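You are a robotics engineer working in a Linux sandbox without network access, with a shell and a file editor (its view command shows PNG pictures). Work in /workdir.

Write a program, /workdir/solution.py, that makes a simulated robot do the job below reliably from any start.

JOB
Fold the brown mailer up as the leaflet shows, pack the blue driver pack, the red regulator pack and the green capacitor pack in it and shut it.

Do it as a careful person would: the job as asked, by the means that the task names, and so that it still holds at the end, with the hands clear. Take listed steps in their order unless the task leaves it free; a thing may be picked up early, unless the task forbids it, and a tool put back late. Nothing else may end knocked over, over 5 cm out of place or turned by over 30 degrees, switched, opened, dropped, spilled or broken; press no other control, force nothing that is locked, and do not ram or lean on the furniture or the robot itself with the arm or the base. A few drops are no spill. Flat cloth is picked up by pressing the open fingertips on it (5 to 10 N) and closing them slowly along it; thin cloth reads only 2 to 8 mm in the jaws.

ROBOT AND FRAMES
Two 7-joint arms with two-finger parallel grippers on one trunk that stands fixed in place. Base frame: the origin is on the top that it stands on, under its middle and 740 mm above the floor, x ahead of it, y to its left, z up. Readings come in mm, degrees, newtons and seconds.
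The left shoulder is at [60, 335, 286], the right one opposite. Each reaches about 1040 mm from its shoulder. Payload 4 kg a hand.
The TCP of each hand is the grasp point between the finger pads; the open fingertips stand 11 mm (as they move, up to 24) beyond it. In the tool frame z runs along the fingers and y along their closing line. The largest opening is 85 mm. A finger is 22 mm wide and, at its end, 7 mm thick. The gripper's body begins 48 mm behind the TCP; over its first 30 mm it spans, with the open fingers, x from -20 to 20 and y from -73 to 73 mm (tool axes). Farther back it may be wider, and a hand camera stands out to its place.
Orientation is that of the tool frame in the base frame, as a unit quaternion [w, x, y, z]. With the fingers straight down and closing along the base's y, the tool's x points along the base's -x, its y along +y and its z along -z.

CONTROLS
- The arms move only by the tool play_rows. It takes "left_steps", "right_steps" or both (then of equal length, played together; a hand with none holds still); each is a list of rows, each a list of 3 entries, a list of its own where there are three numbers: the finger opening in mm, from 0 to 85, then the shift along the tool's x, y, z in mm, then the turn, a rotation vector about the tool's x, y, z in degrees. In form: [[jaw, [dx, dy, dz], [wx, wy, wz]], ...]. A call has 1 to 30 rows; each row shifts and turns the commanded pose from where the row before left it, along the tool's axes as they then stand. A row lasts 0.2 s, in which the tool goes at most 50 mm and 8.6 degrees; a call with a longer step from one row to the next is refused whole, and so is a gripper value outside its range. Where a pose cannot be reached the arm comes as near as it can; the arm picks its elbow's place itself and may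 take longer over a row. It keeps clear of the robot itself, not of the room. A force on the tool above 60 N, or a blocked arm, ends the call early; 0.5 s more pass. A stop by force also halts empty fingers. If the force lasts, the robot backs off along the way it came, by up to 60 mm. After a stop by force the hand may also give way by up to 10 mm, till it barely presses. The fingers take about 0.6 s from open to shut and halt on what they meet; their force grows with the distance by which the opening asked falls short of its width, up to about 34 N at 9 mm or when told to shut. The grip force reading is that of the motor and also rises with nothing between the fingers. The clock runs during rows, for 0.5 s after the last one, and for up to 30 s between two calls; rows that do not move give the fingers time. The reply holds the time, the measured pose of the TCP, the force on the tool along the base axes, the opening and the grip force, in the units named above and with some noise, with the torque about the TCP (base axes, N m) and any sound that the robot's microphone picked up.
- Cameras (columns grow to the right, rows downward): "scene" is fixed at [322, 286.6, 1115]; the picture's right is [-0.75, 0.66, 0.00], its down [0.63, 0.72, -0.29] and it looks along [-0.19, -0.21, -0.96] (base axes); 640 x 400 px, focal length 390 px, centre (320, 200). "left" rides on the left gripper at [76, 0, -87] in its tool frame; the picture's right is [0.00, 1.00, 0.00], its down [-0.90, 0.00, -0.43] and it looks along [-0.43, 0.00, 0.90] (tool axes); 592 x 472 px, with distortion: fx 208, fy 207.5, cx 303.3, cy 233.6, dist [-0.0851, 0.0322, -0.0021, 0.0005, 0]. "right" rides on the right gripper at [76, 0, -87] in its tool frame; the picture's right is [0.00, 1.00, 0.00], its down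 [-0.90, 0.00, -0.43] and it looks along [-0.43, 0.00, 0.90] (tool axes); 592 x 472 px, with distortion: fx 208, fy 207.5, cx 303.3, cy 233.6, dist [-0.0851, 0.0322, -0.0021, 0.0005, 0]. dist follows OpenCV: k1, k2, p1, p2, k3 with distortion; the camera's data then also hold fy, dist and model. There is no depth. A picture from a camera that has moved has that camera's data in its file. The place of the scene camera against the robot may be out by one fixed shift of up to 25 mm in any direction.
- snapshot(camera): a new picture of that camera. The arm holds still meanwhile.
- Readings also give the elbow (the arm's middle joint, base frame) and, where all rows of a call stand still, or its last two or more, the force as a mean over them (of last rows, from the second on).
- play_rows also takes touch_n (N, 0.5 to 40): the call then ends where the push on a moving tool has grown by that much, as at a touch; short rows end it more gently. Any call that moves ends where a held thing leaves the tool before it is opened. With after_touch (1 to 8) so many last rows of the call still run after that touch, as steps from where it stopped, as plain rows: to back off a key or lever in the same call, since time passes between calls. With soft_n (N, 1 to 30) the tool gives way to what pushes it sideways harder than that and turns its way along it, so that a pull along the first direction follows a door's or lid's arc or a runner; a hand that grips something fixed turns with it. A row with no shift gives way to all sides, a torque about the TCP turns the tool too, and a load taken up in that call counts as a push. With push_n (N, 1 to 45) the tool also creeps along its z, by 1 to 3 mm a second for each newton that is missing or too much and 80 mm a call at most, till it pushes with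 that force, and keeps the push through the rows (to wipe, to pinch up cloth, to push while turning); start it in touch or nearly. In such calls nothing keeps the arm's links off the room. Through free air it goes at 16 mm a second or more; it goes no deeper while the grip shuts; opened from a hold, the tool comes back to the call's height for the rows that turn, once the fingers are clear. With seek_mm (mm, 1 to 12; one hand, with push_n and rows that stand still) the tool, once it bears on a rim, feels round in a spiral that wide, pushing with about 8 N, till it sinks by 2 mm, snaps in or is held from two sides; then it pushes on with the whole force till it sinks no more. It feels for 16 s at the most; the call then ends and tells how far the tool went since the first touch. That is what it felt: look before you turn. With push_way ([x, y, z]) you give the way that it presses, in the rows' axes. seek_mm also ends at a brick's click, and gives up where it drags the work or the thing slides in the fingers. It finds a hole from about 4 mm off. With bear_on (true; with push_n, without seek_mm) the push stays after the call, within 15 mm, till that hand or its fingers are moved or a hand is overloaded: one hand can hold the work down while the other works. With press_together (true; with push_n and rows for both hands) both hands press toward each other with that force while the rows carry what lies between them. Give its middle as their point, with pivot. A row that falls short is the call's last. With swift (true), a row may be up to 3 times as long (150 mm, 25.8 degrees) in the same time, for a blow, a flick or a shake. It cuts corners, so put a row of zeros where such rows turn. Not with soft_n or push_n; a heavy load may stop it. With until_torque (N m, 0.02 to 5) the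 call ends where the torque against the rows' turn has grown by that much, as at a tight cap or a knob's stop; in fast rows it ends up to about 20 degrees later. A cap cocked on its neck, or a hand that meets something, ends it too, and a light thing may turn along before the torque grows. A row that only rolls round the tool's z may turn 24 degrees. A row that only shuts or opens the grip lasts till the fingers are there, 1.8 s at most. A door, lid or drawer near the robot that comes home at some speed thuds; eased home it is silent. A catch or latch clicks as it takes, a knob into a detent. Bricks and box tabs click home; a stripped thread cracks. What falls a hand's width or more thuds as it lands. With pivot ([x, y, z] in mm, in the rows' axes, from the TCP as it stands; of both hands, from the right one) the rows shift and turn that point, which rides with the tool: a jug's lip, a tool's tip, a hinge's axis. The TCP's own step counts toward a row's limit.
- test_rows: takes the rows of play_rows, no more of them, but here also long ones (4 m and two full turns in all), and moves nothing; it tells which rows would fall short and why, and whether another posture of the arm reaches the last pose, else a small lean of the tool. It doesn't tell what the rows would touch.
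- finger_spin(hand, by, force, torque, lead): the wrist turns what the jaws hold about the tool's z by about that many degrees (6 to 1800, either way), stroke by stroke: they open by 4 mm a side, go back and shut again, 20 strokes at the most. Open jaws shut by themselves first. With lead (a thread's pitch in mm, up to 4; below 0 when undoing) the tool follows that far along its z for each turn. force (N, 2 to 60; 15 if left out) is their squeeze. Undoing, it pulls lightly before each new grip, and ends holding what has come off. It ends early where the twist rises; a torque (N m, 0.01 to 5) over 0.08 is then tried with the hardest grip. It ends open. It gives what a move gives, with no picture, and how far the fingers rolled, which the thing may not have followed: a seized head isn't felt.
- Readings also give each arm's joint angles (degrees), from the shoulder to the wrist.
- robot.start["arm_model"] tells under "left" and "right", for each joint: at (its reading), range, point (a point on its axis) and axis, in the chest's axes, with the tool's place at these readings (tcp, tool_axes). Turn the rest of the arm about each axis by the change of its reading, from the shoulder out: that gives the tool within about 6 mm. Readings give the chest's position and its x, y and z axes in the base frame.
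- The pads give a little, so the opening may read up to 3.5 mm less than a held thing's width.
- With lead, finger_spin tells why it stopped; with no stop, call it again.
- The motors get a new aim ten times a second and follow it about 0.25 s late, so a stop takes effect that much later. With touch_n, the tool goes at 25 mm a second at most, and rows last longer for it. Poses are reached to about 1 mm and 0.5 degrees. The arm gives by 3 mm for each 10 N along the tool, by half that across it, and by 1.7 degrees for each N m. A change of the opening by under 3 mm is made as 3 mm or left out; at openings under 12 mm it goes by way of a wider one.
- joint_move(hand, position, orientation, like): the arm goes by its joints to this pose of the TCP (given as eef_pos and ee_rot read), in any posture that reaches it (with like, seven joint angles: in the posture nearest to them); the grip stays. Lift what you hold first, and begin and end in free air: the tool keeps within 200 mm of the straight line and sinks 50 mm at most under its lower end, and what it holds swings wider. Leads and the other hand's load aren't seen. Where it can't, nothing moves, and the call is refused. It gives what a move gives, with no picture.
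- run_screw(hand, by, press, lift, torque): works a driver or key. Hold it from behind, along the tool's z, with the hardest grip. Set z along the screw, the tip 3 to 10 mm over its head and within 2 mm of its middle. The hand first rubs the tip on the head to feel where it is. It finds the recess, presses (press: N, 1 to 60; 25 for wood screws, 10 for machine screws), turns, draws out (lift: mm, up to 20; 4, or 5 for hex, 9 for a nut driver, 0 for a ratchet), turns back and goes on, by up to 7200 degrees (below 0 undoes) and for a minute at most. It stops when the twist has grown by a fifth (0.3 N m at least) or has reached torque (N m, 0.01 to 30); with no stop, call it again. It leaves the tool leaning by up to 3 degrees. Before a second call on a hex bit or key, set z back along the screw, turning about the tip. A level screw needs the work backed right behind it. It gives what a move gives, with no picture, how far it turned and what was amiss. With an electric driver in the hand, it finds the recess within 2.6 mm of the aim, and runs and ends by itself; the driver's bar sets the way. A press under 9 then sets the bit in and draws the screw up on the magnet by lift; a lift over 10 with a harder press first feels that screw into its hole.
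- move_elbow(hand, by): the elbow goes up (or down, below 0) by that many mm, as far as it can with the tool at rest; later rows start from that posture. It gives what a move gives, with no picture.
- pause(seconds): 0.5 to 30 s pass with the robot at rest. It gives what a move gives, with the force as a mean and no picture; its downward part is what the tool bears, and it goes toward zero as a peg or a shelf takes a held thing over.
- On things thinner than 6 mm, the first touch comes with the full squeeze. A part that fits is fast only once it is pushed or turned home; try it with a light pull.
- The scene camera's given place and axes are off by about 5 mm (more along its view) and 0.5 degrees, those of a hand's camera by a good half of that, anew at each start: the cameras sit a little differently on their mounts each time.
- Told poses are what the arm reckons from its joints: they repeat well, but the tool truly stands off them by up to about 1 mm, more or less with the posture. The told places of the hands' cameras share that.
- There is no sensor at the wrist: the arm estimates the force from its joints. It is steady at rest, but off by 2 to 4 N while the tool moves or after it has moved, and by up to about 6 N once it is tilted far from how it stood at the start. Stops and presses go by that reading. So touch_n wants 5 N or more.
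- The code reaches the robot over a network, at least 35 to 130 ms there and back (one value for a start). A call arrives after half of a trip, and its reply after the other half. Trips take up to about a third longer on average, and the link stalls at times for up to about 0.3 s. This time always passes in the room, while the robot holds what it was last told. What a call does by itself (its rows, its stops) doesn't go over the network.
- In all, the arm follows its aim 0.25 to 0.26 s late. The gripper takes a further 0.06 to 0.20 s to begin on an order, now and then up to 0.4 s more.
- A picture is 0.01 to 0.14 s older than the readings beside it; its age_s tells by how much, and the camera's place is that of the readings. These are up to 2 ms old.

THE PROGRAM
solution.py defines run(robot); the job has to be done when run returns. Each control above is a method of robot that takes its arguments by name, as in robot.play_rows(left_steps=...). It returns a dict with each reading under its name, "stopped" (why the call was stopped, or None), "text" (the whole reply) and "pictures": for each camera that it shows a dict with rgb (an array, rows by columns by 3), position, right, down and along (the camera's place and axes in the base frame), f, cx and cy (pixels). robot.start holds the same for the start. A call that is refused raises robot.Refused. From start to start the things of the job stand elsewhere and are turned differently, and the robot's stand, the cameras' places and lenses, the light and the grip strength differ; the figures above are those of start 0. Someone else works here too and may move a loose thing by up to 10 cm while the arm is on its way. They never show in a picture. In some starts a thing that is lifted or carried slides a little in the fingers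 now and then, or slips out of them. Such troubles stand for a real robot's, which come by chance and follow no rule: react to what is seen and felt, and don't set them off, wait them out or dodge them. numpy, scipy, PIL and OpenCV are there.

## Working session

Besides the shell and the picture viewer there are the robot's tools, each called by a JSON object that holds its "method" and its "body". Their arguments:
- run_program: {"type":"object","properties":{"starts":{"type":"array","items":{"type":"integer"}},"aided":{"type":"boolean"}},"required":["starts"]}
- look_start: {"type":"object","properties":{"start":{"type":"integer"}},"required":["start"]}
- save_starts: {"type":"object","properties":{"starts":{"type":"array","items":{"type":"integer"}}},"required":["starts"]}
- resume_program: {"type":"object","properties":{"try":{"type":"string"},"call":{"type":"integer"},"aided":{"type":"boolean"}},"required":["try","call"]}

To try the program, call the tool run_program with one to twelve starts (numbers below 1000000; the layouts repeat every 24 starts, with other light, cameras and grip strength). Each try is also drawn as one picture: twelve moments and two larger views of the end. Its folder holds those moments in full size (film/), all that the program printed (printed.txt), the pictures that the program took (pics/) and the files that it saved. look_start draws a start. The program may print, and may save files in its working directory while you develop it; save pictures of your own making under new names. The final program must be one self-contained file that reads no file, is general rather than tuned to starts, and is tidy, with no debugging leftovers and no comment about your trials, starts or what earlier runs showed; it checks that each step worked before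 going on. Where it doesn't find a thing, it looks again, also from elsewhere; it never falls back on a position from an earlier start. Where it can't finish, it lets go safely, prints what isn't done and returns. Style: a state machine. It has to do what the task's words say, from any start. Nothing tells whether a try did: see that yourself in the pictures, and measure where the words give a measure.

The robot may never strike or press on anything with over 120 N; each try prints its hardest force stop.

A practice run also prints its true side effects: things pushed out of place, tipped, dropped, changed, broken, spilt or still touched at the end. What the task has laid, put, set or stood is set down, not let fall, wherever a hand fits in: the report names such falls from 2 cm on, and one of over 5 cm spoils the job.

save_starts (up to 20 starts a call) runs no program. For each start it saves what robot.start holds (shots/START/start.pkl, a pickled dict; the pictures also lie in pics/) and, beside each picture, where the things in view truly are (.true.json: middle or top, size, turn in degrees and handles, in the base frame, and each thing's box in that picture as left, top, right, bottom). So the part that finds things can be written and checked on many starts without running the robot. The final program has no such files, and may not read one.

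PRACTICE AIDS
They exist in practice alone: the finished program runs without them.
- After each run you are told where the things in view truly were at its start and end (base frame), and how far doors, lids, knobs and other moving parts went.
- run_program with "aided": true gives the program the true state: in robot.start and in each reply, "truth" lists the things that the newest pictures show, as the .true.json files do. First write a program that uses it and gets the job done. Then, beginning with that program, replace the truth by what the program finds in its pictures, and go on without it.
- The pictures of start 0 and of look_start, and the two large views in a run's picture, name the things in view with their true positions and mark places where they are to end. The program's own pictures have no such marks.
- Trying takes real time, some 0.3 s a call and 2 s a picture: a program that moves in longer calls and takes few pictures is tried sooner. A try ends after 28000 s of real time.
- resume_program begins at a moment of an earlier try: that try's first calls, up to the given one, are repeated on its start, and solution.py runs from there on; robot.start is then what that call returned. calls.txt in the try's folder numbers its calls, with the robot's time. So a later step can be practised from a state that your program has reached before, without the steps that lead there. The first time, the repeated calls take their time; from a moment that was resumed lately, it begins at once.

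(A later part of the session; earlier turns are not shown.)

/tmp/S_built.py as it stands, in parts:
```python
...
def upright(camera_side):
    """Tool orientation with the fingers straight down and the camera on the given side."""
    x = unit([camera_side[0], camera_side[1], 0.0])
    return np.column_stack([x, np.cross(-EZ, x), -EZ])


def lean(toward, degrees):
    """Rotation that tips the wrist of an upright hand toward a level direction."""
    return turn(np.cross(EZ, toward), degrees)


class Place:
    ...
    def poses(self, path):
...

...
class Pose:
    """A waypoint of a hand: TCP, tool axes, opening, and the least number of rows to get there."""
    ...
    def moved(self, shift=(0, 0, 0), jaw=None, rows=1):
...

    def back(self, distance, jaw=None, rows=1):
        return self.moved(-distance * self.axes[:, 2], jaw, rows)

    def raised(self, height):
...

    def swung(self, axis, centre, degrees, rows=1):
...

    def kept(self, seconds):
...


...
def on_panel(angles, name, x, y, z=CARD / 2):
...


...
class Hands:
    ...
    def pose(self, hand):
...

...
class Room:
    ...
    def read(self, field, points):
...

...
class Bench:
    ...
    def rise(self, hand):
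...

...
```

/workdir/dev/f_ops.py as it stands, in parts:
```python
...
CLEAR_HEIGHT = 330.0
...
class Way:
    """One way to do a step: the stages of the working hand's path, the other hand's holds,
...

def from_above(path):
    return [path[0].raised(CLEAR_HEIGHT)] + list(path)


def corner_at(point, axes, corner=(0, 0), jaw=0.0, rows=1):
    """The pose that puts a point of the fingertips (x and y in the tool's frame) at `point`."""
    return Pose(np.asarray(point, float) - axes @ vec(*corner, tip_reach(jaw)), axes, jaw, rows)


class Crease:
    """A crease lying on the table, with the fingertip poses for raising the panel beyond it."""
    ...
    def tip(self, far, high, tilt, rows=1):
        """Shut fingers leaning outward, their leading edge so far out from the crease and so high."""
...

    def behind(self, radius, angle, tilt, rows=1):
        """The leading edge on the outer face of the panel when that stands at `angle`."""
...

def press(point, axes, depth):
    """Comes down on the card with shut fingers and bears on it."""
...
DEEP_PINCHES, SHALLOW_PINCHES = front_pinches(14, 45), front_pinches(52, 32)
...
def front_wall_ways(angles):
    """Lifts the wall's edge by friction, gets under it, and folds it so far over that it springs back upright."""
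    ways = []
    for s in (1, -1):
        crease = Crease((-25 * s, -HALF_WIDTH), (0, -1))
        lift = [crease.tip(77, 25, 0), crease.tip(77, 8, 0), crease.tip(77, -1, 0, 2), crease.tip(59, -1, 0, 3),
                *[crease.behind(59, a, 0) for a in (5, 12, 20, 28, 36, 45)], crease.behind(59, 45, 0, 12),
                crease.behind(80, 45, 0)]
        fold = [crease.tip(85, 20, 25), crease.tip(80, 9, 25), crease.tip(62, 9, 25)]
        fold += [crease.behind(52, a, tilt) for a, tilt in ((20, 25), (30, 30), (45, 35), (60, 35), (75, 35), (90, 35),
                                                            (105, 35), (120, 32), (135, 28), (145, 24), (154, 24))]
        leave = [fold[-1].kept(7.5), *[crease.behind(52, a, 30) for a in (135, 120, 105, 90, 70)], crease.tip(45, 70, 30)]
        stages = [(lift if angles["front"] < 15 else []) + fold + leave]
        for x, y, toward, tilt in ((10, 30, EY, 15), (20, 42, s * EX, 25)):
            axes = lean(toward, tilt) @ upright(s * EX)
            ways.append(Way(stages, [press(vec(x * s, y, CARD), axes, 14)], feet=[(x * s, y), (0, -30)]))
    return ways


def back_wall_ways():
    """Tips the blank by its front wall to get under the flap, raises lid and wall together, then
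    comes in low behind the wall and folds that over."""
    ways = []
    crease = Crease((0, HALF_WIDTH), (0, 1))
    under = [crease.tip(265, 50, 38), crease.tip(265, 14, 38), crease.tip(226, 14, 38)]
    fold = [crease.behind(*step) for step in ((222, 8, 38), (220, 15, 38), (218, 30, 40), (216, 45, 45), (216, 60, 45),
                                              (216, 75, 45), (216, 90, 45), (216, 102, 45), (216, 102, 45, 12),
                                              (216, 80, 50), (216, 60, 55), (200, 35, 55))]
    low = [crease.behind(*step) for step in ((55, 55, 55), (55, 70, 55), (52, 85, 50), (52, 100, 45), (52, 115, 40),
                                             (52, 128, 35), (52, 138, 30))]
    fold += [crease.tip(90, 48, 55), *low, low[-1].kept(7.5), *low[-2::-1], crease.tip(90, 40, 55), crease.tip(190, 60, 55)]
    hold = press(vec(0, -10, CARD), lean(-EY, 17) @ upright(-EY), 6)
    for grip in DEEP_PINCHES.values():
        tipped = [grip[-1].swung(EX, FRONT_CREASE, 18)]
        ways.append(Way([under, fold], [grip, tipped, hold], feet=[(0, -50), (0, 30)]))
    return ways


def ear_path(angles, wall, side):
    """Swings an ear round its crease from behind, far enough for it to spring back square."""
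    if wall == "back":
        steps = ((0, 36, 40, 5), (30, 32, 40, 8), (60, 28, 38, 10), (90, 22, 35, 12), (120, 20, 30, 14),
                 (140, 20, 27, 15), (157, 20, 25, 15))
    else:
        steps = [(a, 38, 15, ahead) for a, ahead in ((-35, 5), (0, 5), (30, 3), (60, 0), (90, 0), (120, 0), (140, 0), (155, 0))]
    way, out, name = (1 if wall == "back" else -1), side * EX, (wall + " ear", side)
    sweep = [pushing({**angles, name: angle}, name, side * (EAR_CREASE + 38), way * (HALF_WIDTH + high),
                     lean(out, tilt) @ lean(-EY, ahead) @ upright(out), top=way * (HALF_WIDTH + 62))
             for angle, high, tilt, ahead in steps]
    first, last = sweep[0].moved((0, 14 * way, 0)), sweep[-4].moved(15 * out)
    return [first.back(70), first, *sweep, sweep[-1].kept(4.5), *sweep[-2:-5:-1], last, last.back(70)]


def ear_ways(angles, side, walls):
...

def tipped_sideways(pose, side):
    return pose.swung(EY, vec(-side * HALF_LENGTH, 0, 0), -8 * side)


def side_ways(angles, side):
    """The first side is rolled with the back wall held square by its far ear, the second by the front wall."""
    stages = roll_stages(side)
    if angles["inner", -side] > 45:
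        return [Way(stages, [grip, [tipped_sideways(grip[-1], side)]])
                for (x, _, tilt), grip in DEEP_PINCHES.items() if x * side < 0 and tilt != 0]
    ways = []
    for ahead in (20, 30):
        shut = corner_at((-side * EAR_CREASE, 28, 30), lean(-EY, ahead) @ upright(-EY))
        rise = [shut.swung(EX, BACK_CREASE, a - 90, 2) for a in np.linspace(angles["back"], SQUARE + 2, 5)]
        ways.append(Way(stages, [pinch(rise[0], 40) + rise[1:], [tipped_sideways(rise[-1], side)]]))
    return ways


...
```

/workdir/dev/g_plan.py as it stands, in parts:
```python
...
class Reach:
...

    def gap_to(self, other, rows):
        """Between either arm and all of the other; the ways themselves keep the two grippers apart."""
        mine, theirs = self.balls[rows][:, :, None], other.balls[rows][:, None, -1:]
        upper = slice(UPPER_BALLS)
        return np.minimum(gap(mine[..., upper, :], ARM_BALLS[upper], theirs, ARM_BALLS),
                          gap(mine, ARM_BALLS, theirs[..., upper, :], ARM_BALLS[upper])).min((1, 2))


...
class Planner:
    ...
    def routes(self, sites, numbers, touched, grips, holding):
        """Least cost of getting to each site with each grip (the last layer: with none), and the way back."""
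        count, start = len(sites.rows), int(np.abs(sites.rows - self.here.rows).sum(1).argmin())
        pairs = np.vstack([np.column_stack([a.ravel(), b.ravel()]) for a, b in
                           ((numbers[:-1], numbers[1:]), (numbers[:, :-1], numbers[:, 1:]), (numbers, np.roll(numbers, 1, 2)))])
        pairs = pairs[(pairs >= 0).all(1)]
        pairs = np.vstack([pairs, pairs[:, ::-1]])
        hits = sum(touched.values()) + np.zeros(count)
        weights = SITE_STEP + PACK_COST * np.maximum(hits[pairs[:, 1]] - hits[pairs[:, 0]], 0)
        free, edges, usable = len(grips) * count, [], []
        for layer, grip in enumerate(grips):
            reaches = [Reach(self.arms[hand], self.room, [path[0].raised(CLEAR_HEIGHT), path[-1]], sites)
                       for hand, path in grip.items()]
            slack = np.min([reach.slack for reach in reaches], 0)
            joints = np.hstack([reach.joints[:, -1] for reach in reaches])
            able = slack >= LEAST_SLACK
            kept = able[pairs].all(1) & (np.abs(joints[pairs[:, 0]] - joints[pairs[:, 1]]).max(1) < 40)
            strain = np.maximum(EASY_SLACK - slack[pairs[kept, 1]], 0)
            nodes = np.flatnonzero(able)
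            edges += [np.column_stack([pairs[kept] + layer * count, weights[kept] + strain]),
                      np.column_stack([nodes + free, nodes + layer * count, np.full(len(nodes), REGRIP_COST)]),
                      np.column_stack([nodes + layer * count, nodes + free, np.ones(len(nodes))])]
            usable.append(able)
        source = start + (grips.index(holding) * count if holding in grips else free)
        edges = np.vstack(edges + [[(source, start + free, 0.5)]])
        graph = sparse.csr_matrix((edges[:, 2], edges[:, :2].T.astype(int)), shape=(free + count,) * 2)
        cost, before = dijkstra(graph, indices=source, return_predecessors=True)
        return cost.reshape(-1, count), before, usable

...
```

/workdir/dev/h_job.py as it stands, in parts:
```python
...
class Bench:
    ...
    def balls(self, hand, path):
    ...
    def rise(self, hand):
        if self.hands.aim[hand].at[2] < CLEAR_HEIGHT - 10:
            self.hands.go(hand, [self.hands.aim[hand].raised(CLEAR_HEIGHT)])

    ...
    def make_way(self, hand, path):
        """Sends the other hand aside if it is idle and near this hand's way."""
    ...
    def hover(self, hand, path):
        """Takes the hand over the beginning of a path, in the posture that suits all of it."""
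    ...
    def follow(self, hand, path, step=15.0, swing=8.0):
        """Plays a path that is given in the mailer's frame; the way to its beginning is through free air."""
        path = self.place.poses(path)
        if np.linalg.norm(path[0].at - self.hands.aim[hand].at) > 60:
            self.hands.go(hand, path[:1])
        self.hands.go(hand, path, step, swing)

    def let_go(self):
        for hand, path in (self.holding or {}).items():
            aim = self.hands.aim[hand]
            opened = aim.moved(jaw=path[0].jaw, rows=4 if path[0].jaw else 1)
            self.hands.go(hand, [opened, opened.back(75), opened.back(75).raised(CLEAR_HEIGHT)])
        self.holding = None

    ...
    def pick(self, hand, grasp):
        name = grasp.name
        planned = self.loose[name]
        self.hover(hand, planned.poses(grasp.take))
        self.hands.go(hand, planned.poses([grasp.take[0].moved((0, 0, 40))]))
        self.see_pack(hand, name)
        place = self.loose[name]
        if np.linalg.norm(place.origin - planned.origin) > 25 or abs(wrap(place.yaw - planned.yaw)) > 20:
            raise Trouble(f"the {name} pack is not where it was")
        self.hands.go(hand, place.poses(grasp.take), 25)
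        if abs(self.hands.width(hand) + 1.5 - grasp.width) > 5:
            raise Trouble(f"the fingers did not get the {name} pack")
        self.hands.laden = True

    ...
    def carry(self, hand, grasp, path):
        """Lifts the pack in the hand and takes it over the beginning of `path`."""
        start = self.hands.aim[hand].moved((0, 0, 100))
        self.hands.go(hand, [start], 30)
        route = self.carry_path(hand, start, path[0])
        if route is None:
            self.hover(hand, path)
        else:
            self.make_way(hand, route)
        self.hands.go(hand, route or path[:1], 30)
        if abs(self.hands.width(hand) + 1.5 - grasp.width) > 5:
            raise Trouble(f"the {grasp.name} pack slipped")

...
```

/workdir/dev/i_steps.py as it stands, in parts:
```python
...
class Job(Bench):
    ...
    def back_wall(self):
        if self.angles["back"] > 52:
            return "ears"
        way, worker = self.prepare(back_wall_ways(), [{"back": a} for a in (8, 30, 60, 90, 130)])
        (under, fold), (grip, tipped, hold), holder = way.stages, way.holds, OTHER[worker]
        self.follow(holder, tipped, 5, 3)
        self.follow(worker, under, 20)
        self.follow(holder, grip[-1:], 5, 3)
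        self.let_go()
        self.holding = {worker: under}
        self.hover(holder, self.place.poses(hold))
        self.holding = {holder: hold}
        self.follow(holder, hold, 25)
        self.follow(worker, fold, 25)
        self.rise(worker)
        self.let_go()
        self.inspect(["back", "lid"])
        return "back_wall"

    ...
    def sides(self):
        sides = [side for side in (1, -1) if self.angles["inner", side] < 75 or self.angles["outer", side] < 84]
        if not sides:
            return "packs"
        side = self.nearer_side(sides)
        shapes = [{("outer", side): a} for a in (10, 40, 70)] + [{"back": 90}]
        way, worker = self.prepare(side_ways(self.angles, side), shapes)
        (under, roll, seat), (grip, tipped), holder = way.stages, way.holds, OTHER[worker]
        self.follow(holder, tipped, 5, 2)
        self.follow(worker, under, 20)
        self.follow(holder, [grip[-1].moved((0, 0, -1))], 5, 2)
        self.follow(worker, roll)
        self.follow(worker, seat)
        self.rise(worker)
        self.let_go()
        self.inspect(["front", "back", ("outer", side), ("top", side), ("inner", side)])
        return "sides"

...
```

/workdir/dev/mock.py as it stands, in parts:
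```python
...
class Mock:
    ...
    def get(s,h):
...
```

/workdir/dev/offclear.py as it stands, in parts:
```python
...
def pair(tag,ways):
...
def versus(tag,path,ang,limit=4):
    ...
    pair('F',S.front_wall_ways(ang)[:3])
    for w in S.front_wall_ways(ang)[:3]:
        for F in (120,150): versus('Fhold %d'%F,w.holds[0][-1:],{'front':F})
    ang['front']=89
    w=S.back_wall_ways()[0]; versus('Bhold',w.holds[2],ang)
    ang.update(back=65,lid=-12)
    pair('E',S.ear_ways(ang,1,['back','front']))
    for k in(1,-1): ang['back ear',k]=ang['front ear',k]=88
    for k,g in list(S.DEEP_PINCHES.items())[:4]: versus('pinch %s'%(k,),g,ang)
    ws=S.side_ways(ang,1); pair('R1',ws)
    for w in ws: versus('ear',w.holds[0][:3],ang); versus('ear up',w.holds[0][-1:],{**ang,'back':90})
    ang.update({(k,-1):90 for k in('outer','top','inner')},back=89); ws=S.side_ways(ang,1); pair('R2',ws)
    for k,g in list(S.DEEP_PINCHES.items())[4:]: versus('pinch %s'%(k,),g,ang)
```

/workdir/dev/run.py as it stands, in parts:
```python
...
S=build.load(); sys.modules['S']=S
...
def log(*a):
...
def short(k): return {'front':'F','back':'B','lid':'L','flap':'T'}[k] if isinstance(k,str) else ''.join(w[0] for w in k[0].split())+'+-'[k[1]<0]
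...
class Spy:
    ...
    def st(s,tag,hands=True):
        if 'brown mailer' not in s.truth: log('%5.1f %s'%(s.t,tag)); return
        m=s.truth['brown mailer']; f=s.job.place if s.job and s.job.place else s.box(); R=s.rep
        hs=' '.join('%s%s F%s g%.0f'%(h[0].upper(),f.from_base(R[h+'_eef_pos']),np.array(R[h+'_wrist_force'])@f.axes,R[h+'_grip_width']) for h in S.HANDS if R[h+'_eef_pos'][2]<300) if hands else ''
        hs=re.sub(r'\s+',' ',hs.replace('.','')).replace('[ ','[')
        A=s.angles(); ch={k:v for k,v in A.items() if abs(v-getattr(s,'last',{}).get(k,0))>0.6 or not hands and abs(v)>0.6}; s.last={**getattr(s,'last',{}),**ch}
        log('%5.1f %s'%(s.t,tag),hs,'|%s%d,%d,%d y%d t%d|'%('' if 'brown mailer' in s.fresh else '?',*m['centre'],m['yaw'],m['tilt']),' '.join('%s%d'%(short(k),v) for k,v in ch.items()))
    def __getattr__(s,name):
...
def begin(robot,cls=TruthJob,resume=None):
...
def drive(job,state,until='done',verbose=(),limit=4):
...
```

{"method": "run_program", "body": {"starts": [17,11], "aided": true}}

```text
start 17: the program ran to its end; ended at 381 s after 107 calls; force stops 0; side effects: none; picture: runs/035_start17/film.png
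truly, at the start (base frame, mm): brown mailer middle [248.0, -1.0, 2.0], turned 77.0 degrees; blue driver pack middle [242.0, -440.0, 11.0], turned -122.0 degrees; brown mailer inside top [244.0, 0.0, 3.0], turned 77.0 degrees; red regulator pack middle [369.0, 340.0, 11.0], turned -89.0 degrees; green capacitor pack middle [194.0, -334.0, 11.0], turned -9.0 degrees; brown mailer right front ear middle [365.0, 96.0, 2.0], turned to -0.0 degrees (shut 90.0, open 0.0); brown mailer left front ear middle [309.0, -140.0, 2.0], turned to -0.0 degrees (shut 90.0, open 0.0); brown mailer left inner wall middle [201.0, -201.0, 2.0], turned to 0.0 degrees (shut 90.0, open 0.0); brown mailer left wall top middle [209.0, -165.0, 2.0], turned to 0.0 degrees (shut 90.0, open 0.0); brown mailer front wall middle [338.0, -22.0, 2.0], turned to 0.0 degrees (shut 90.0, open 0.0); brown mailer left outer wall middle [218.0, -130.0, 2.0], turned to -0.0 degrees (shut 90.0, open 0.0); brown mailer right wall top middle [287.0, 163.0, 2.0], turned to 0.0 degrees (shut 90.0, open 0.0); brown mailer right outer wall middle [278.0, 127.0, 2.0], turned to -0.0 degrees (shut 90.0, open 0.0); brown mailer right inner wall middle [295.0, 199.0, 2.0], turned to 0.0 degrees (shut 90.0, open 0.0); brown mailer left back ear middle [131.0, -98.0, 2.0], turned to 0.0 degrees (shut 90.0, open 0.0)
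truly, at the end (base frame, mm): brown mailer middle [332.0, -2.0, 2.0], turned -170.0 degrees; blue driver pack middle [242.0, -440.0, 11.0], turned -122.0 degrees; brown mailer inside top [332.0, -5.0, 3.0], turned -170.0 degrees; red regulator pack middle [369.0, 340.0, 11.0], turned -89.0 degrees; green capacitor pack middle [194.0, -334.0, 11.0], turned -9.0 degrees; brown mailer front wall middle [321.0, 59.0, 35.0], turned to 85.8 degrees (shut 90.0, open 0.0); brown mailer right front ear middle [201.0, 43.0, 33.0], turned to -11.6 degrees (shut 90.0, open 0.0); brown mailer left front ear middle [439.0, 85.0, 33.0], turned to -11.6 degrees (shut 90.0, open 0.0); brown mailer tuck flap middle [378.0, -268.0, 2.0], turned to -0.2 degrees (shut 90.0, open 0.0); brown mailer lid middle [363.0, -182.0, 2.0], turned to 0.1 degrees (shut 90.0, open 0.0); brown mailer back wall middle [348.0, -93.0, 2.0], turned to -0.0 degrees (shut 90.0, open 0.0); brown mailer right outer wall middle [202.0, -24.0, 2.0], turned to 0.0 degrees (shut 90.0, open 0.0); brown mailer left outer wall middle [462.0, 21.0, 2.0], turned to 0.1 degrees (shut 90.0, open 0.0); brown mailer right lid wing middle [253.0, -202.0, 2.0], turned to 0.1 degrees (shut 90.0, open 0.0); brown mailer left lid wing middle [474.0, -163.0, 2.0], turned to 0.2 degrees (shut 90.0, open 0.0); brown mailer right wall top middle [165.0, -31.0, 2.0], turned to -0.0 degrees (shut 90.0, open 0.0)
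truly, parts that move: brown mailer right front ear turns from 90 (shut) to 0 (open) degrees: -0 at the start, -24.6 to -0 on the way, -11.6 at the end; brown mailer left front ear turns from 90 (shut) to 0 (open) degrees: -0 at the start, -24.6 to -0 on the way, -11.6 at the end; brown mailer left inner wall turns from 90 (shut) to 0 (open) degrees: 0 at the start, 0 to 0 on the way, -0 at the end; brown mailer left wall top turns from 90 (shut) to 0 (open) degrees: 0 at the start, 0 to 0 on the way, -0 at the end; brown mailer front wall turns from 90 (shut) to 0 (open) degrees: 0 at the start, 0 to 145.6 on the way, 85.8 at the end; brown mailer left outer wall turns from 90 (shut) to 0 (open) degrees: -0 at the start, -0 to 0.4 on the way, 0.1 at the end; brown mailer right wall top turns from 90 (shut) to 0 (open) degrees: 0 at the start, 0 to 0 on the way, -0 at the end; brown mailer right outer wall turns from 90 (shut) to 0 (open) degrees: -0 at the start, -0 to 0.2 on the way, 0 at the end

start 11: the program ran to its end; ended at 319 s after 107 calls; force stops 0; side effects: none; picture: runs/035_start11/film.png
truly, at the start (base frame, mm): brown mailer middle [339.0, -232.0, 2.0], turned 74.0 degrees; blue driver pack middle [101.0, -596.0, 11.0], turned -9.0 degrees; brown mailer inside top [335.0, -231.0, 3.0], turned 74.0 degrees; red regulator pack middle [211.0, 110.0, 11.0], turned -47.0 degrees; green capacitor pack middle [168.0, -468.0, 11.0], turned 17.0 degrees; brown mailer right front ear middle [459.0, -139.0, 2.0], turned to -0.0 degrees (shut 90.0, open 0.0); brown mailer left front ear middle [394.0, -373.0, 2.0], turned to -0.0 degrees (shut 90.0, open 0.0); brown mailer left inner wall middle [284.0, -429.0, 2.0], turned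 to 0.0 degrees (shut 90.0, open 0.0); brown mailer right inner wall middle [394.0, -34.0, 2.0], turned to 0.0 degrees (shut 90.0, open 0.0); brown mailer right wall top middle [384.0, -69.0, 2.0], turned to 0.0 degrees (shut 90.0, open 0.0); brown mailer left wall top middle [294.0, -394.0, 2.0], turned to 0.0 degrees (shut 90.0, open 0.0); brown mailer right outer wall middle [374.0, -104.0, 2.0], turned to -0.0 degrees (shut 90.0, open 0.0); brown mailer left outer wall middle [304.0, -359.0, 2.0], turned to -0.0 degrees (shut 90.0, open 0.0); brown mailer front wall middle [428.0, -256.0, 2.0], turned to 0.0 degrees (shut 90.0, open 0.0); brown mailer left back ear middle [219.0, -324.0, 2.0], turned to 0.0 degrees (shut 90.0, open 0.0); brown mailer right back ear middle [284.0, -90.0, 2.0], turned to 0.0 degrees (shut 90.0, open 0.0)
truly, at the end (base frame, mm): brown mailer middle [361.0, -285.0, 2.0], turned 0.0 degrees; blue driver pack middle [101.0, -596.0, 11.0], turned -9.0 degrees; brown mailer inside top [361.0, -281.0, 3.0], turned 0.0 degrees; red regulator pack middle [211.0, 110.0, 11.0], turned -47.0 degrees; green capacitor pack middle [168.0, -468.0, 11.0], turned 17.0 degrees; brown mailer front wall middle [362.0, -346.0, 35.0], turned to 86.1 degrees (shut 90.0, open 0.0); brown mailer right front ear middle [482.0, -351.0, 33.0], turned to -12.4 degrees (shut 90.0, open 0.0); brown mailer left front ear middle [241.0, -352.0, 33.0], turned to -12.4 degrees (shut 90.0, open 0.0); brown mailer tuck flap middle [360.0, -14.0, 2.0], turned to -0.1 degrees (shut 90.0, open 0.0); brown mailer lid middle [360.0, -101.0, 2.0], turned to 0.1 degrees (shut 90.0, open 0.0); brown mailer back wall middle [361.0, -192.0, 2.0], turned to -0.0 degrees (shut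 90.0, open 0.0); brown mailer right outer wall middle [493.0, -284.0, 1.0], turned to -0.1 degrees (shut 90.0, open 0.0); brown mailer left outer wall middle [229.0, -286.0, 2.0], turned to 0.1 degrees (shut 90.0, open 0.0); brown mailer right lid wing middle [472.0, -100.0, 2.0], turned to 0.1 degrees (shut 90.0, open 0.0); brown mailer left lid wing middle [248.0, -102.0, 2.0], turned to 0.0 degrees (shut 90.0, open 0.0); brown mailer right wall top middle [530.0, -284.0, 1.0], turned to -0.0 degrees (shut 90.0, open 0.0)
truly, parts that move: brown mailer right front ear turns from 90 (shut) to 0 (open) degrees: -0 at the start, -26.4 to -0 on the way, -12.4 at the end; brown mailer left front ear turns from 90 (shut) to 0 (open) degrees: -0 at the start, -26.4 to -0 on the way, -12.4 at the end; brown mailer left inner wall turns from 90 (shut) to 0 (open) degrees: 0 at the start, 0 to 0 on the way, -0 at the end; brown mailer right inner wall turns from 90 (shut) to 0 (open) degrees: 0 at the start, 0 to 0 on the way, -0 at the end; brown mailer right wall top turns from 90 (shut) to 0 (open) degrees: 0 at the start, 0 to 0 on the way, -0 at the end; brown mailer left wall top turns from 90 (shut) to 0 (open) degrees: 0 at the start, -0.1 to 0 on the way, -0.1 at the end; brown mailer right outer wall turns from 90 (shut) to 0 (open) degrees: -0 at the start, -0.1 to 0.1 on the way, -0.1 at the end; brown mailer left outer wall turns from 90 (shut) to 0 (open) degrees: -0 at the start, -0 to 0.1 on the way, 0.1 at the end
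```

```bash
cd /workdir; head -42 runs/035_start17/log.txt | cut -c1-170; grep -A22 "== back" runs/035_start11/log.txt | head -24 | cut -c1-150
```

```text
layout 17
  0.0 == survey  |248,-1,2 y77 t0| 
  0.8 play  |248,-1,2 y77 t0| 
  0.8 == front_wall  |248,-1,2 y77 t0| 
   plan 0s: ('way 0 by left', [], [])
 12.3 play R[10 37 109] F[0 0 -0] g0 |248,-1,2 y77 t0| 
 14.4 play R[10 37 26] F[-6 1 29] g0 |248,-1,2 y77 t0| 
 26.0 play L[-26 -147 50] F[1 1 2] g0 R[10 37 26] F[-6 0 29] g0 |248,-1,2 y77 t0| 
 32.8 play L[-26 -146 59] F[-0 1 1] g0 R[11 38 26] F[-5 2 29] g0 |247,0,2 y77 t0| F17
 39.4 play L[-26 -36 49] F[1 -5 11] g0 R[11 38 26] F[-5 2 28] g0 |247,0,2 y77 t0| F145 fe--24 fe+-24
 46.0 play L[-26 -82 69] F[-0 3 2] g0 R[11 38 26] F[-5 2 28] g0 |247,0,2 y77 t0| F89 fe--11 fe+-11
 47.7 play L[-25 -126 85] F[-2 3 2] g0 R[11 38 26] F[-5 2 28] g0 |247,0,2 y77 t0| F85
   >>50 left hand out of reach, approached as far as the arm can: row 6 (row 6: joint 6 at its end (1 is at the shoulder); short by 4.0 mm and 0.0 degrees)
 50.3 play R[11 38 26] F[-5 2 29] g0 |247,0,2 y77 t0| 
 52.7 play  |247,0,2 y77 t0| 
 52.7 == front_wall  |247,0,2 y77 t0| F85 fe--11 fe+-11
 52.7 == back_wall  |247,0,2 y77 t0| F85 fe--11 fe+-11
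   plan 16s: ('way 6 by right', [(['left'], '(327.0, 0.0, 189.5 deg)')], [])
 81.1 play L[-25 -62 113] F[-0 2 2] g45 |247,0,2 y77 t0| 
 84.3 play L[-25 -59 37] F[-0 0 2] g3 |246,0,2 y77 t0| F88
 89.9 play L[83 -78 38] F[1 2 2] g3 |327,1,2 y-170 t0| 
 96.6 play L[-25 -73 35] F[0 -2 -1] g3 |328,3,2 y-170 t0| F70
 98.5 play L[-25 -72 36] F[0 -2 -1] g3 R[1 347 62] F[1 -0 -0] g0 |328,3,2 y-170 t0| 
100.1 play L[-25 -73 36] F[-0 -1 -1] g3 R[-0 308 27] F[0 0 1] g0 |329,3,2 y-170 t0| 
102.3 play L[-25 -61 38] F[0 -2 2] g3 R[0 308 27] F[0 0 0] g0 |328,2,2 y-170 t0| F88
105.5 play R[0 308 27] F[0 0 0] g0 |328,3,2 y-170 t0| F85
112.7 play L[-1 -17 110] F[-1 -3 -0] g0 R[0 308 27] F[0 -0 -0] g0 |328,3,2 y-170 t0| 
114.7 play L[-1 -16 29] F[1 -3 15] g0 R[0 308 27] F[-0 -0 -0] g0 |328,3,2 y-170 t0| 
121.3 play L[-1 -16 29] F[1 -3 14] g0 R[2 40 224] F[0 1 -0] g0 |328,3,2 y-170 t0| 
127.9 play L[-1 -16 29] F[1 -3 14] g0 R[1 42 54] F[0 0 -0] g0 |328,3,2 y-170 t0| 
134.6 play L[-1 -16 29] F[1 -3 14] g0 R[2 42 54] F[0 0 -0] g0 |328,3,2 y-170 t0| 
139.2 play L[-1 -16 29] F[1 -3 14] g0 R[0 275 66] F[1 0 1] g0 |328,3,2 y-170 t0| 
141.0 play L[-1 -16 29] F[1 -2 14] g0 |328,3,2 y-170 t0| 
143.4 play  |328,3,2 y-170 t0| 
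143.4 == back_wall  |328,3,2 y-170 t0| F85 fe--11 fe+-11
   plan 0s: ('way 4 by right', [], [])
160.2 play L[-78 -60 107] F[3 0 1] g46 |328,3,2 y-170 t0| 
163.2 play L[-53 -58 37] F[1 0 2] g3 |328,0,2 y-170 t0| F88
166.5 play L[-53 -69 34] F[-1 0 2] g3 |329,-2,2 y-170 t0| F70
168.4 play L[-53 -68 34] F[-1 0 2] g3 R[-1 346 61] F[-0 0 -0] g0 |329,-2,2 y-170 t0| 
170.1 play L[-53 -70 34] F[-2 -3 2] g3 R[-1 310 26] F[-0 5 1] g0 |329,-1,2 y-170 t0| 
171.9 play L[-53 -60 37] F[0 -4 4] g3 R[-1 309 27] F[1 3 2] g0 |328,0,2 y-170 t0| F88
 54.5 == back_wall  |339,-232,2 y74 t0| F86 fe--12 fe+-12
   plan 10s: ('way 2 by left', [(['right'], '(359.0, -272.0, -1.0 deg)')], [])
 75.2 play R[25 -63 113] F[1 -1 1] g46 |339,-232,2 y74 t0| 
 78.6 play R[25 -60 38] F[1 -1 1] g3 |340,-232,2 y74 t0| F88
 82.8 play R[-85 -71 38] F[1 0 -0] g3 |361,-273,2 y-1 t0| 
 87.9 play R[26 -72 36] F[1 -1 0] g3 |363,-274,2 y0 t0| F70
 89.9 play L[2 347 62] F[2 -1 1] g0 R[26 -72 36] F[0 -1 0] g3 |363,-274,2 y0 t0| 
 91.5 play L[1 309 26] F[1 2 0] g0 R[26 -73 36] F[0 -1 0] g3 |363,-275,2 y0 t0| 
 93.5 play L[1 308 27] F[1 3 2] g0 R[26 -61 38] F[0 -3 0] g3 |363,-274,2 y0 t0| F88
 96.7 play L[1 308 27] F[1 1 1] g0 |363,-274,2 y0 t0| F86
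103.3 play L[1 308 27] F[1 1 1] g0 R[-1 -18 110] F[1 -1 -0] g0 |363,-274,2 y0 t0| 
105.3 play L[1 308 27] F[1 1 0] g0 R[-0 -18 28] F[-0 -0 15] g0 |363,-274,2 y0 t0| 
111.9 play L[1 40 223] F[0 -0 -1] g0 R[-0 -18 28] F[-0 0 15] g0 |363,-274,2 y0 t0| 
118.6 play L[2 43 53] F[1 1 0] g0 R[-0 -18 28] F[-0 -0 15] g0 |363,-274,2 y0 t0| 
125.2 play L[2 43 53] F[1 1 0] g0 R[-0 -18 28] F[-0 -0 15] g0 |363,-274,2 y0 t0| 
129.9 play L[1 275 65] F[-0 -2 0] g0 R[-0 -18 28] F[-0 -0 15] g0 |363,-274,2 y0 t0| 
132.0 play R[-0 -18 28] F[-0 -0 15] g0 |363,-274,2 y0 t0| 
134.5 play  |363,-275,2 y0 t0| 
134.5 == back_wall  |363,-275,2 y0 t0| F86 fe--12 fe+-12
   plan 0s: ('way 2 by left', [], [])
141.1 play R[25 -63 112] F[0 0 0] g45 |363,-275,2 y0 t0| 
144.3 play R[25 -61 37] F[-0 -0 -1] g3 |363,-276,2 y0 t0| F88
148.4 play R[25 -72 36] F[1 0 1] g3 |363,-278,2 y0 t0| F71
150.6 play L[-1 349 62] F[1 -0 1] g0 R[25 -73 36] F[1 -0 0] g3 |363,-278,2 y0 t0| 
```

```bash
cd /workdir
python3 - <<'E'
p='/workdir/dev/f_ops.py'; s=open(p).read()
a=s.index("def back_wall_ways"); b=s.index("def ear_path")
s=s[:a]+'''def tipped(pose, side, degrees):
    """The pose of a hand that holds the mailer once that is tipped up at one side."""
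    return pose.swung(EY, vec(-side * HALF_LENGTH, 0, 0), -degrees * side)


def back_wall_ways():
    """Tips the blank sideways to get under the flap, raises lid and wall together, then comes in
    low behind the wall and folds that over."""
    ways = []
    hold = press(vec(0, -10, CARD), lean(-EY, 17) @ upright(-EY), 6)
    for side in (1, -1):
        crease = Crease((42 * side, HALF_WIDTH), (0, 1))
        under = [crease.tip(265, 50, 38), crease.tip(265, 10, 38), crease.tip(228, 10, 38)]
        fold = [crease.behind(*step) for step in ((224, 5, 38), (220, 15, 38), (218, 30, 40), (216, 45, 45), (216, 60, 45),
                                                  (216, 75, 45), (216, 90, 45), (216, 102, 45), (216, 102, 45, 12),
                                                  (216, 80, 50), (216, 60, 55), (200, 35, 55))]
        low = [crease.behind(*step) for step in ((55, 55, 55), (55, 70, 55), (52, 85, 50), (52, 100, 45), (52, 115, 40),
                                                 (52, 128, 35), (52, 138, 30))]
        fold += [crease.tip(90, 48, 55), *low, low[-1].kept(7.5), *low[-2::-1], crease.tip(90, 40, 55), crease.tip(190, 60, 55)]
        for (x, _, _), grip in DEEP_PINCHES.items():
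            if x * side > 0:
                ways.append(Way([under, fold], [grip, [tipped(grip[-1], side, 11)], hold], feet=[(0, -50), (0, 30)]))
    return ways


'''+s[b:]
s=s.replace('''def tipped_sideways(pose, side):
    return pose.swung(EY, vec(-side * HALF_LENGTH, 0, 0), -8 * side)


''','').replace("tipped_sideways(grip[-1], side)","tipped(grip[-1], side, 8)").replace("tipped_sideways(rise[-1], side)","tipped(rise[-1], side, 8)")
s=s.replace("(135, 28), (145, 24), (154, 24))]","(135, 28), (147, 24), (159, 22))]")
s=s.replace('''    return [path[0].raised(CLEAR_HEIGHT)] + list(path)''','''    return [path[0].raised(CLEAR_HEIGHT), *path, path[-1].raised(CLEAR_HEIGHT)]''')
open(p,'w').write(s)
p='/workdir/dev/i_steps.py'; s=open(p).read()
s=s.replace("tipped, hold)","tipping, hold)").replace("(grip, tipped)","(grip, tipping)").replace("holder, tipped,","holder, tipping,")
open(p,'w').write(s)
p='/workdir/dev/run.py'; s=open(p).read()
s=s.replace("""' '.join('%s%d'%(short(k),v) for k,v in ch.items()))""","""' '.join('%s=%.0f'%(short(k),v) for k,v in ch.items()),*['tab%s'%np.array2string(S.on_panel(A,('inner',d),d*240,30)[::2],precision=1) for d in(1,-1) if A.get(('inner',d),0)>70 and any(k[1]==d and k[0] in('outer','top','inner') for k in ch)])""")
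open(p,'w').write(s)
E
cat > solution.py <<'E'
import sys; sys.path.insert(0,'/workdir/dev')
from run import *
def run(robot):
    job,state,spy=begin(robot); log('layout',job.layout)
    drive(job,state,verbose='all',limit=1,until='packs')
E
python3 dev/mock.py 11
```

```text
11 t=0 calls=0 cpu=0  TROUBLE(front_wall) no place was found where the arms can do this
```

{"method": "run_program", "body": {"starts": [11], "aided": true}}

```text
start 11: the program ran to its end; ended at 2 s after 2 calls; force stops 0; side effects: none; picture: runs/036_start11/film.png
truly, at the start (base frame, mm): brown mailer middle [339.0, -232.0, 2.0], turned 74.0 degrees; blue driver pack middle [101.0, -596.0, 11.0], turned -9.0 degrees; brown mailer inside top [335.0, -231.0, 3.0], turned 74.0 degrees; red regulator pack middle [211.0, 110.0, 11.0], turned -47.0 degrees; green capacitor pack middle [168.0, -468.0, 11.0], turned 17.0 degrees; brown mailer right front ear middle [459.0, -139.0, 2.0], turned to -0.0 degrees (shut 90.0, open 0.0); brown mailer left front ear middle [394.0, -373.0, 2.0], turned to -0.0 degrees (shut 90.0, open 0.0); brown mailer left inner wall middle [284.0, -429.0, 2.0], turned to 0.0 degrees (shut 90.0, open 0.0); brown mailer right inner wall middle [394.0, -34.0, 2.0], turned to 0.0 degrees (shut 90.0, open 0.0); brown mailer right wall top middle [384.0, -69.0, 2.0], turned to 0.0 degrees (shut 90.0, open 0.0); brown mailer left wall top middle [294.0, -394.0, 2.0], turned to 0.0 degrees (shut 90.0, open 0.0); brown mailer right outer wall middle [374.0, -104.0, 2.0], turned to -0.0 degrees (shut 90.0, open 0.0); brown mailer left outer wall middle [304.0, -359.0, 2.0], turned to -0.0 degrees (shut 90.0, open 0.0); brown mailer front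 wall middle [428.0, -256.0, 2.0], turned to 0.0 degrees (shut 90.0, open 0.0); brown mailer left back ear middle [219.0, -324.0, 2.0], turned to 0.0 degrees (shut 90.0, open 0.0); brown mailer right back ear middle [284.0, -90.0, 2.0], turned to 0.0 degrees (shut 90.0, open 0.0)
truly, at the end (base frame, mm): brown mailer middle [339.0, -232.0, 2.0], turned 74.0 degrees; blue driver pack middle [101.0, -596.0, 11.0], turned -9.0 degrees; brown mailer inside top [335.0, -231.0, 3.0], turned 74.0 degrees; red regulator pack middle [211.0, 110.0, 11.0], turned -47.0 degrees; green capacitor pack middle [168.0, -468.0, 11.0], turned 17.0 degrees; brown mailer right front ear middle [459.0, -139.0, 2.0], turned to -0.0 degrees (shut 90.0, open 0.0); brown mailer left front ear middle [394.0, -373.0, 2.0], turned to -0.0 degrees (shut 90.0, open 0.0); brown mailer left inner wall middle [284.0, -429.0, 2.0], turned to 0.0 degrees (shut 90.0, open 0.0); brown mailer left wall top middle [294.0, -394.0, 2.0], turned to 0.0 degrees (shut 90.0, open 0.0); brown mailer right inner wall middle [394.0, -34.0, 2.0], turned to 0.0 degrees (shut 90.0, open 0.0); brown mailer right wall top middle [384.0, -69.0, 2.0], turned to 0.0 degrees (shut 90.0, open 0.0); brown mailer left outer wall middle [304.0, -359.0, 2.0], turned to -0.0 degrees (shut 90.0, open 0.0); brown mailer right outer wall middle [374.0, -104.0, 2.0], turned to -0.0 degrees (shut 90.0, open 0.0); brown mailer front wall middle [428.0, -256.0, 2.0], turned to 0.0 degrees (shut 90.0, open 0.0); brown mailer left back ear middle [219.0, -324.0, 2.0], turned to 0.0 degrees (shut 90.0, open 0.0); brown mailer right back ear middle [284.0, -90.0, 2.0], turned to 0.0 degrees (shut 90.0, open 0.0)
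truly, parts that move: brown mailer right front ear turns from 90 (shut) to 0 (open) degrees: -0 at the start, -0 to -0 on the way, -0 at the end; brown mailer left front ear turns from 90 (shut) to 0 (open) degrees: -0 at the start, -0 to -0 on the way, -0 at the end; brown mailer left inner wall turns from 90 (shut) to 0 (open) degrees: 0 at the start, 0 to 0 on the way, 0 at the end; brown mailer right inner wall turns from 90 (shut) to 0 (open) degrees: 0 at the start, 0 to 0 on the way, 0 at the end; brown mailer right wall top turns from 90 (shut) to 0 (open) degrees: 0 at the start, 0 to 0 on the way, 0 at the end; brown mailer left wall top turns from 90 (shut) to 0 (open) degrees: 0 at the start, 0 to 0 on the way, 0 at the end; brown mailer right outer wall turns from 90 (shut) to 0 (open) degrees: -0 at the start, -0 to -0 on the way, -0 at the end; brown mailer left outer wall turns from 90 (shut) to 0 (open) degrees: -0 at the start, -0 to -0 on the way, -0 at the end
```

```bash
cd /workdir; cut -c1-175 $(ls -d runs/*|tail -1)/log.txt | awk '!/play/ || /=/'
```

```text
layout 11
  0.0 == survey  |339,-232,2 y74 t0| 
  2.1 == front_wall  |339,-232,2 y74 t0| 
   plan 0s: None
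TROUBLE no place was found where the arms can do this
  2.1 at  |339,-232,2 y74 t0| 
  2.1 == end front_wall  |339,-232,2 y74 t0| 
```

```bash
cd /workdir && python3 - <<'E'
p='/workdir/dev/f_ops.py'; s=open(p).read()
a=s.index("def from_above"); b=s.index("def corner_at")
s=s[:a]+'''def way_up(pose):
    """Straight up till the hand is over the mailer, then on to the clear height, turning upright."""
    righted = Rotation.align_vectors([-EZ], [pose.axes[:, 2]])[0].as_matrix() @ pose.axes
    return [pose.raised(200), Pose(pose.raised(CLEAR_HEIGHT).at, righted, pose.jaw)]


def from_above(path):
    return [*way_up(path[0])[::-1], *path, *way_up(path[-1])]


'''+s[b:]
open(p,'w').write(s)
p='/workdir/dev/g_plan.py'; s=open(p).read()
s=s.replace("[path[0].raised(CLEAR_HEIGHT), path[-1]]","[way_up(path[0])[-1], path[-1]]")
s=s.replace('''    def gap_to(self, other, rows):
        """Between either arm and all of the other; the ways themselves keep the two grippers apart."""
        mine, theirs = self.balls[rows][:, :, None], other.balls[rows][:, None, -1:]''','''    def gap_to(self, other, rows):
        """Between either arm and all of the other, which is at its lowest; the ways themselves keep
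        the two grippers apart."""
        lowest = other.balls[0, :, -1, 2].argmin()
        mine, theirs = self.balls[rows][:, :, None], other.balls[rows, lowest][:, None, None]''')
open(p,'w').write(s)
p='/workdir/dev/h_job.py'; s=open(p).read()
s=s.replace("self.hands.go(hand, [self.hands.aim[hand].raised(CLEAR_HEIGHT)])","self.hands.go(hand, way_up(self.hands.aim[hand]))")
s=s.replace("[opened, opened.back(75), opened.back(75).raised(CLEAR_HEIGHT)]","[opened, opened.back(75), *way_up(opened.back(75))]")
s=s.replace('''        path = self.place.poses(path)
        if np.linalg.norm(path[0].at - self.hands.aim[hand].at) > 60:
            self.hands.go(hand, path[:1])
        self.hands.go(hand, path, step, swing)
''','''        path = self.place.poses(path)
        self.approach(hand, path[0])
        self.hands.go(hand, path, step, swing)

    def approach(self, hand, pose):
        aim = self.hands.aim[hand]
        if np.linalg.norm(pose.at - aim.at) > 60:
            self.hands.go(hand, [pose.raised(min(200, aim.at[2])), pose])
''')
s=s.replace("self.hands.go(hand, planned.poses([grasp.take[0].moved((0, 0, 40))]))","self.approach(hand, planned.poses([grasp.take[0].moved((0, 0, 40))])[0])")
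s=s.replace('''            self.hover(hand, path)
        else:
            self.make_way(hand, route)
        self.hands.go(hand, route or path[:1], 30)
''','''            self.hover(hand, path)
            self.approach(hand, path[0])
        else:
            self.make_way(hand, route)
            self.hands.go(hand, route, 30)
''')
open(p,'w').write(s)
p='/workdir/dev/offclear.py'; s=open(p).read()
s=s.replace("    pair('E',","    for st in S.ear_ways(ang,1,['back','front'])[0].stages: versus('ear in',st[:3],{**ang,('front ear',1):-20}); versus('ear out',st[-2:],{**ang,('front ear',1):88,('back ear',1):88})\n    pair('E',")
s=s.replace("    ang.update(back=65,lid=-12)","    ang.update(back=65,lid=-12); versus('Bout',w.work[-1:],ang); versus('Bhold out',w.holds[2][:1],ang)")
s=s.replace("[:3])\n    for w in S.front_wall_ways(ang)[:3]:","[:2])\n    for w in S.front_wall_ways(ang)[:2]:")
s=s.replace("    for k,g in list(S.DEEP_PINCHES.items())[:4]: versus('pinch %s'%(k,),g,ang)\n","").replace("    for k,g in list(S.DEEP_PINCHES.items())[4:]: versus('pinch %s'%(k,),g,ang)\n","")
open(p,'w').write(s)
E
python3 dev/offclear.py; python3 dev/mock.py 11 17
```

```text
F 0 hands gap [12]
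F 1 hands gap [15]
Fhold 120 {'finger/bottom': -5}
Fhold 150 {'finger/bottom': -5}
Fhold 120 {'finger/bottom': -5, 'link/front': 3}
Fhold 150 {'finger/bottom': -5}
Bhold {'finger/bottom': -4}
Bout {}
Bhold out {}
ear in {'finger/wing+1': -5, 'link/wing+1': 0}
ear out {}
ear in {}
ear out {}
E 0 hands gap [24]
E 1 hands gap [71]
E 2 hands gap [29]
R1 0 hands gap [48, 64]
R1 1 hands gap [48, 63]
ear {'finger/back ear-1': -3, 'link/back ear-1': 2}
ear up {'finger/back ear-1': -3, 'link/back ear-1': 2}
ear {'finger/back ear-1': -3, 'link/back ear-1': 4}
ear up {'finger/back ear-1': -3, 'finger/front ear-1': 3, 'link/front ear-1': 1, 'link/back ear-1': 3}
R2 0 hands gap [14, 34]
R2 1 hands gap [51, 70]
R2 2 hands gap [19, 40]
11 t=478 calls=134 cpu=79  fr:r1 ba:l1*1(359,-272,-1) ea:r0*1(359,-232,-54) ea:l2*1(399,-212,-84) si:r0*1(379,-212,-76) si:r0*1(359,-212,112) pa:r0 pa:r0H pa:r0H
17 t=440 calls=125 cpu=102  fr:r2 ba:r5*1(308,-1,-178) ea:l0*1(308,-1,-148) ea:r0*2(408,39,-80) si:r0*1(348,-161,-66) si:l1*1(388,79,-110) pa:l0 pa:r0 pa:r0H
```

{"method": "run_program", "body": {"starts": [11], "aided": true}}

```text
start 11: the program ran to its end; ended at 98 s after 33 calls; force stops 0; side effects: none; picture: runs/037_start11/film.png
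truly, at the start (base frame, mm): brown mailer middle [339.0, -232.0, 2.0], turned 74.0 degrees; blue driver pack middle [101.0, -596.0, 11.0], turned -9.0 degrees; brown mailer inside top [335.0, -231.0, 3.0], turned 74.0 degrees; red regulator pack middle [211.0, 110.0, 11.0], turned -47.0 degrees; green capacitor pack middle [168.0, -468.0, 11.0], turned 17.0 degrees; brown mailer right front ear middle [459.0, -139.0, 2.0], turned to -0.0 degrees (shut 90.0, open 0.0); brown mailer left front ear middle [394.0, -373.0, 2.0], turned to -0.0 degrees (shut 90.0, open 0.0); brown mailer left inner wall middle [284.0, -429.0, 2.0], turned to 0.0 degrees (shut 90.0, open 0.0); brown mailer right inner wall middle [394.0, -34.0, 2.0], turned to 0.0 degrees (shut 90.0, open 0.0); brown mailer right wall top middle [384.0, -69.0, 2.0], turned to 0.0 degrees (shut 90.0, open 0.0); brown mailer left wall top middle [294.0, -394.0, 2.0], turned to 0.0 degrees (shut 90.0, open 0.0); brown mailer right outer wall middle [374.0, -104.0, 2.0], turned to -0.0 degrees (shut 90.0, open 0.0); brown mailer left outer wall middle [304.0, -359.0, 2.0], turned to -0.0 degrees (shut 90.0, open 0.0); brown mailer front wall middle [428.0, -256.0, 2.0], turned to 0.0 degrees (shut 90.0, open 0.0); brown mailer left back ear middle [219.0, -324.0, 2.0], turned to 0.0 degrees (shut 90.0, open 0.0); brown mailer right back ear middle [284.0, -90.0, 2.0], turned to 0.0 degrees (shut 90.0, open 0.0)
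truly, at the end (base frame, mm): brown mailer middle [339.0, -232.0, 2.0], turned 74.0 degrees; blue driver pack middle [101.0, -596.0, 11.0], turned -9.0 degrees; brown mailer inside top [335.0, -231.0, 3.0], turned 74.0 degrees; red regulator pack middle [211.0, 110.0, 11.0], turned -47.0 degrees; green capacitor pack middle [168.0, -468.0, 11.0], turned 17.0 degrees; brown mailer front wall middle [395.0, -249.0, 35.0], turned to 89.8 degrees (shut 90.0, open 0.0); brown mailer left front ear middle [373.0, -366.0, 34.0], turned to -25.7 degrees (shut 90.0, open 0.0); brown mailer right front ear middle [439.0, -138.0, 34.0], turned to -25.7 degrees (shut 90.0, open 0.0); brown mailer right back ear middle [285.0, -90.0, 2.0], turned to 0.0 degrees (shut 90.0, open 0.0); brown mailer right outer wall middle [375.0, -105.0, 2.0], turned to 0.0 degrees (shut 90.0, open 0.0); brown mailer back wall middle [249.0, -206.0, 2.0], turned to 0.0 degrees (shut 90.0, open 0.0); brown mailer right wall top middle [386.0, -70.0, 2.0], turned to -0.0 degrees (shut 90.0, open 0.0); brown mailer right inner wall middle [396.0, -35.0, 2.0], turned to -0.0 degrees (shut 90.0, open 0.0); brown mailer right lid wing middle [193.0, -73.0, 2.0], turned to 0.0 degrees (shut 90.0, open 0.0); brown mailer lid middle [162.0, -181.0, 2.0], turned to -0.0 degrees (shut 90.0, open 0.0); brown mailer left outer wall middle [302.0, -359.0, 2.0], turned to 0.0 degrees (shut 90.0, open 0.0)
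truly, parts that move: brown mailer right front ear turns from 90 (shut) to 0 (open) degrees: -0 at the start, -43.9 to -0 on the way, -25.7 at the end; brown mailer left front ear turns from 90 (shut) to 0 (open) degrees: -0 at the start, -43.9 to -0 on the way, -25.7 at the end; brown mailer left inner wall turns from 90 (shut) to 0 (open) degrees: 0 at the start, 0 to 0 on the way, 0 at the end; brown mailer right inner wall turns from 90 (shut) to 0 (open) degrees: 0 at the start, 0 to 0 on the way, -0 at the end; brown mailer right wall top turns from 90 (shut) to 0 (open) degrees: 0 at the start, 0 to 0 on the way, -0 at the end; brown mailer left wall top turns from 90 (shut) to 0 (open) degrees: 0 at the start, 0 to 0 on the way, -0 at the end; brown mailer right outer wall turns from 90 (shut) to 0 (open) degrees: -0 at the start, -0 to 0.1 on the way, 0 at the end; brown mailer left outer wall turns from 90 (shut) to 0 (open) degrees: -0 at the start, -0 to 0.1 on the way, 0 at the end
```

```bash
cd /workdir; cut -c1-175 $(ls -d runs/*|tail -1)/log.txt | awk '!/play/ || /=/'
```

```text
layout 11
  0.0 == survey  |339,-232,2 y74 t0| 
  2.5 == front_wall  |339,-232,2 y74 t0| 
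   plan 0s: ('way 1 by right', [], [])
 57.5 == front_wall  |339,-232,2 y74 t0| 
   plan 0s: ('way 1 by right', [], [])
 76.1 play L[31 41 29] F[5 5 25] g0 R[-24 -145 59] F[-0 -2 1] g0 |338,-233,2 y74 t0| F=18
 82.7 play L[30 41 29] F[5 5 25] g0 R[-24 -33 45] F[1 -6 9] g0 |338,-233,2 y74 t0| F=151 fe-=-44 fe+=-44
 90.2 play L[30 41 28] F[5 5 25] g0 R[-23 -81 69] F[0 0 -0] g0 |338,-233,2 y74 t0| F=90 fe-=-26 fe+=-26
too often
 97.2 == end front_wall  |339,-232,2 y74 t0| F=90 fe-=-26 fe+=-26
```

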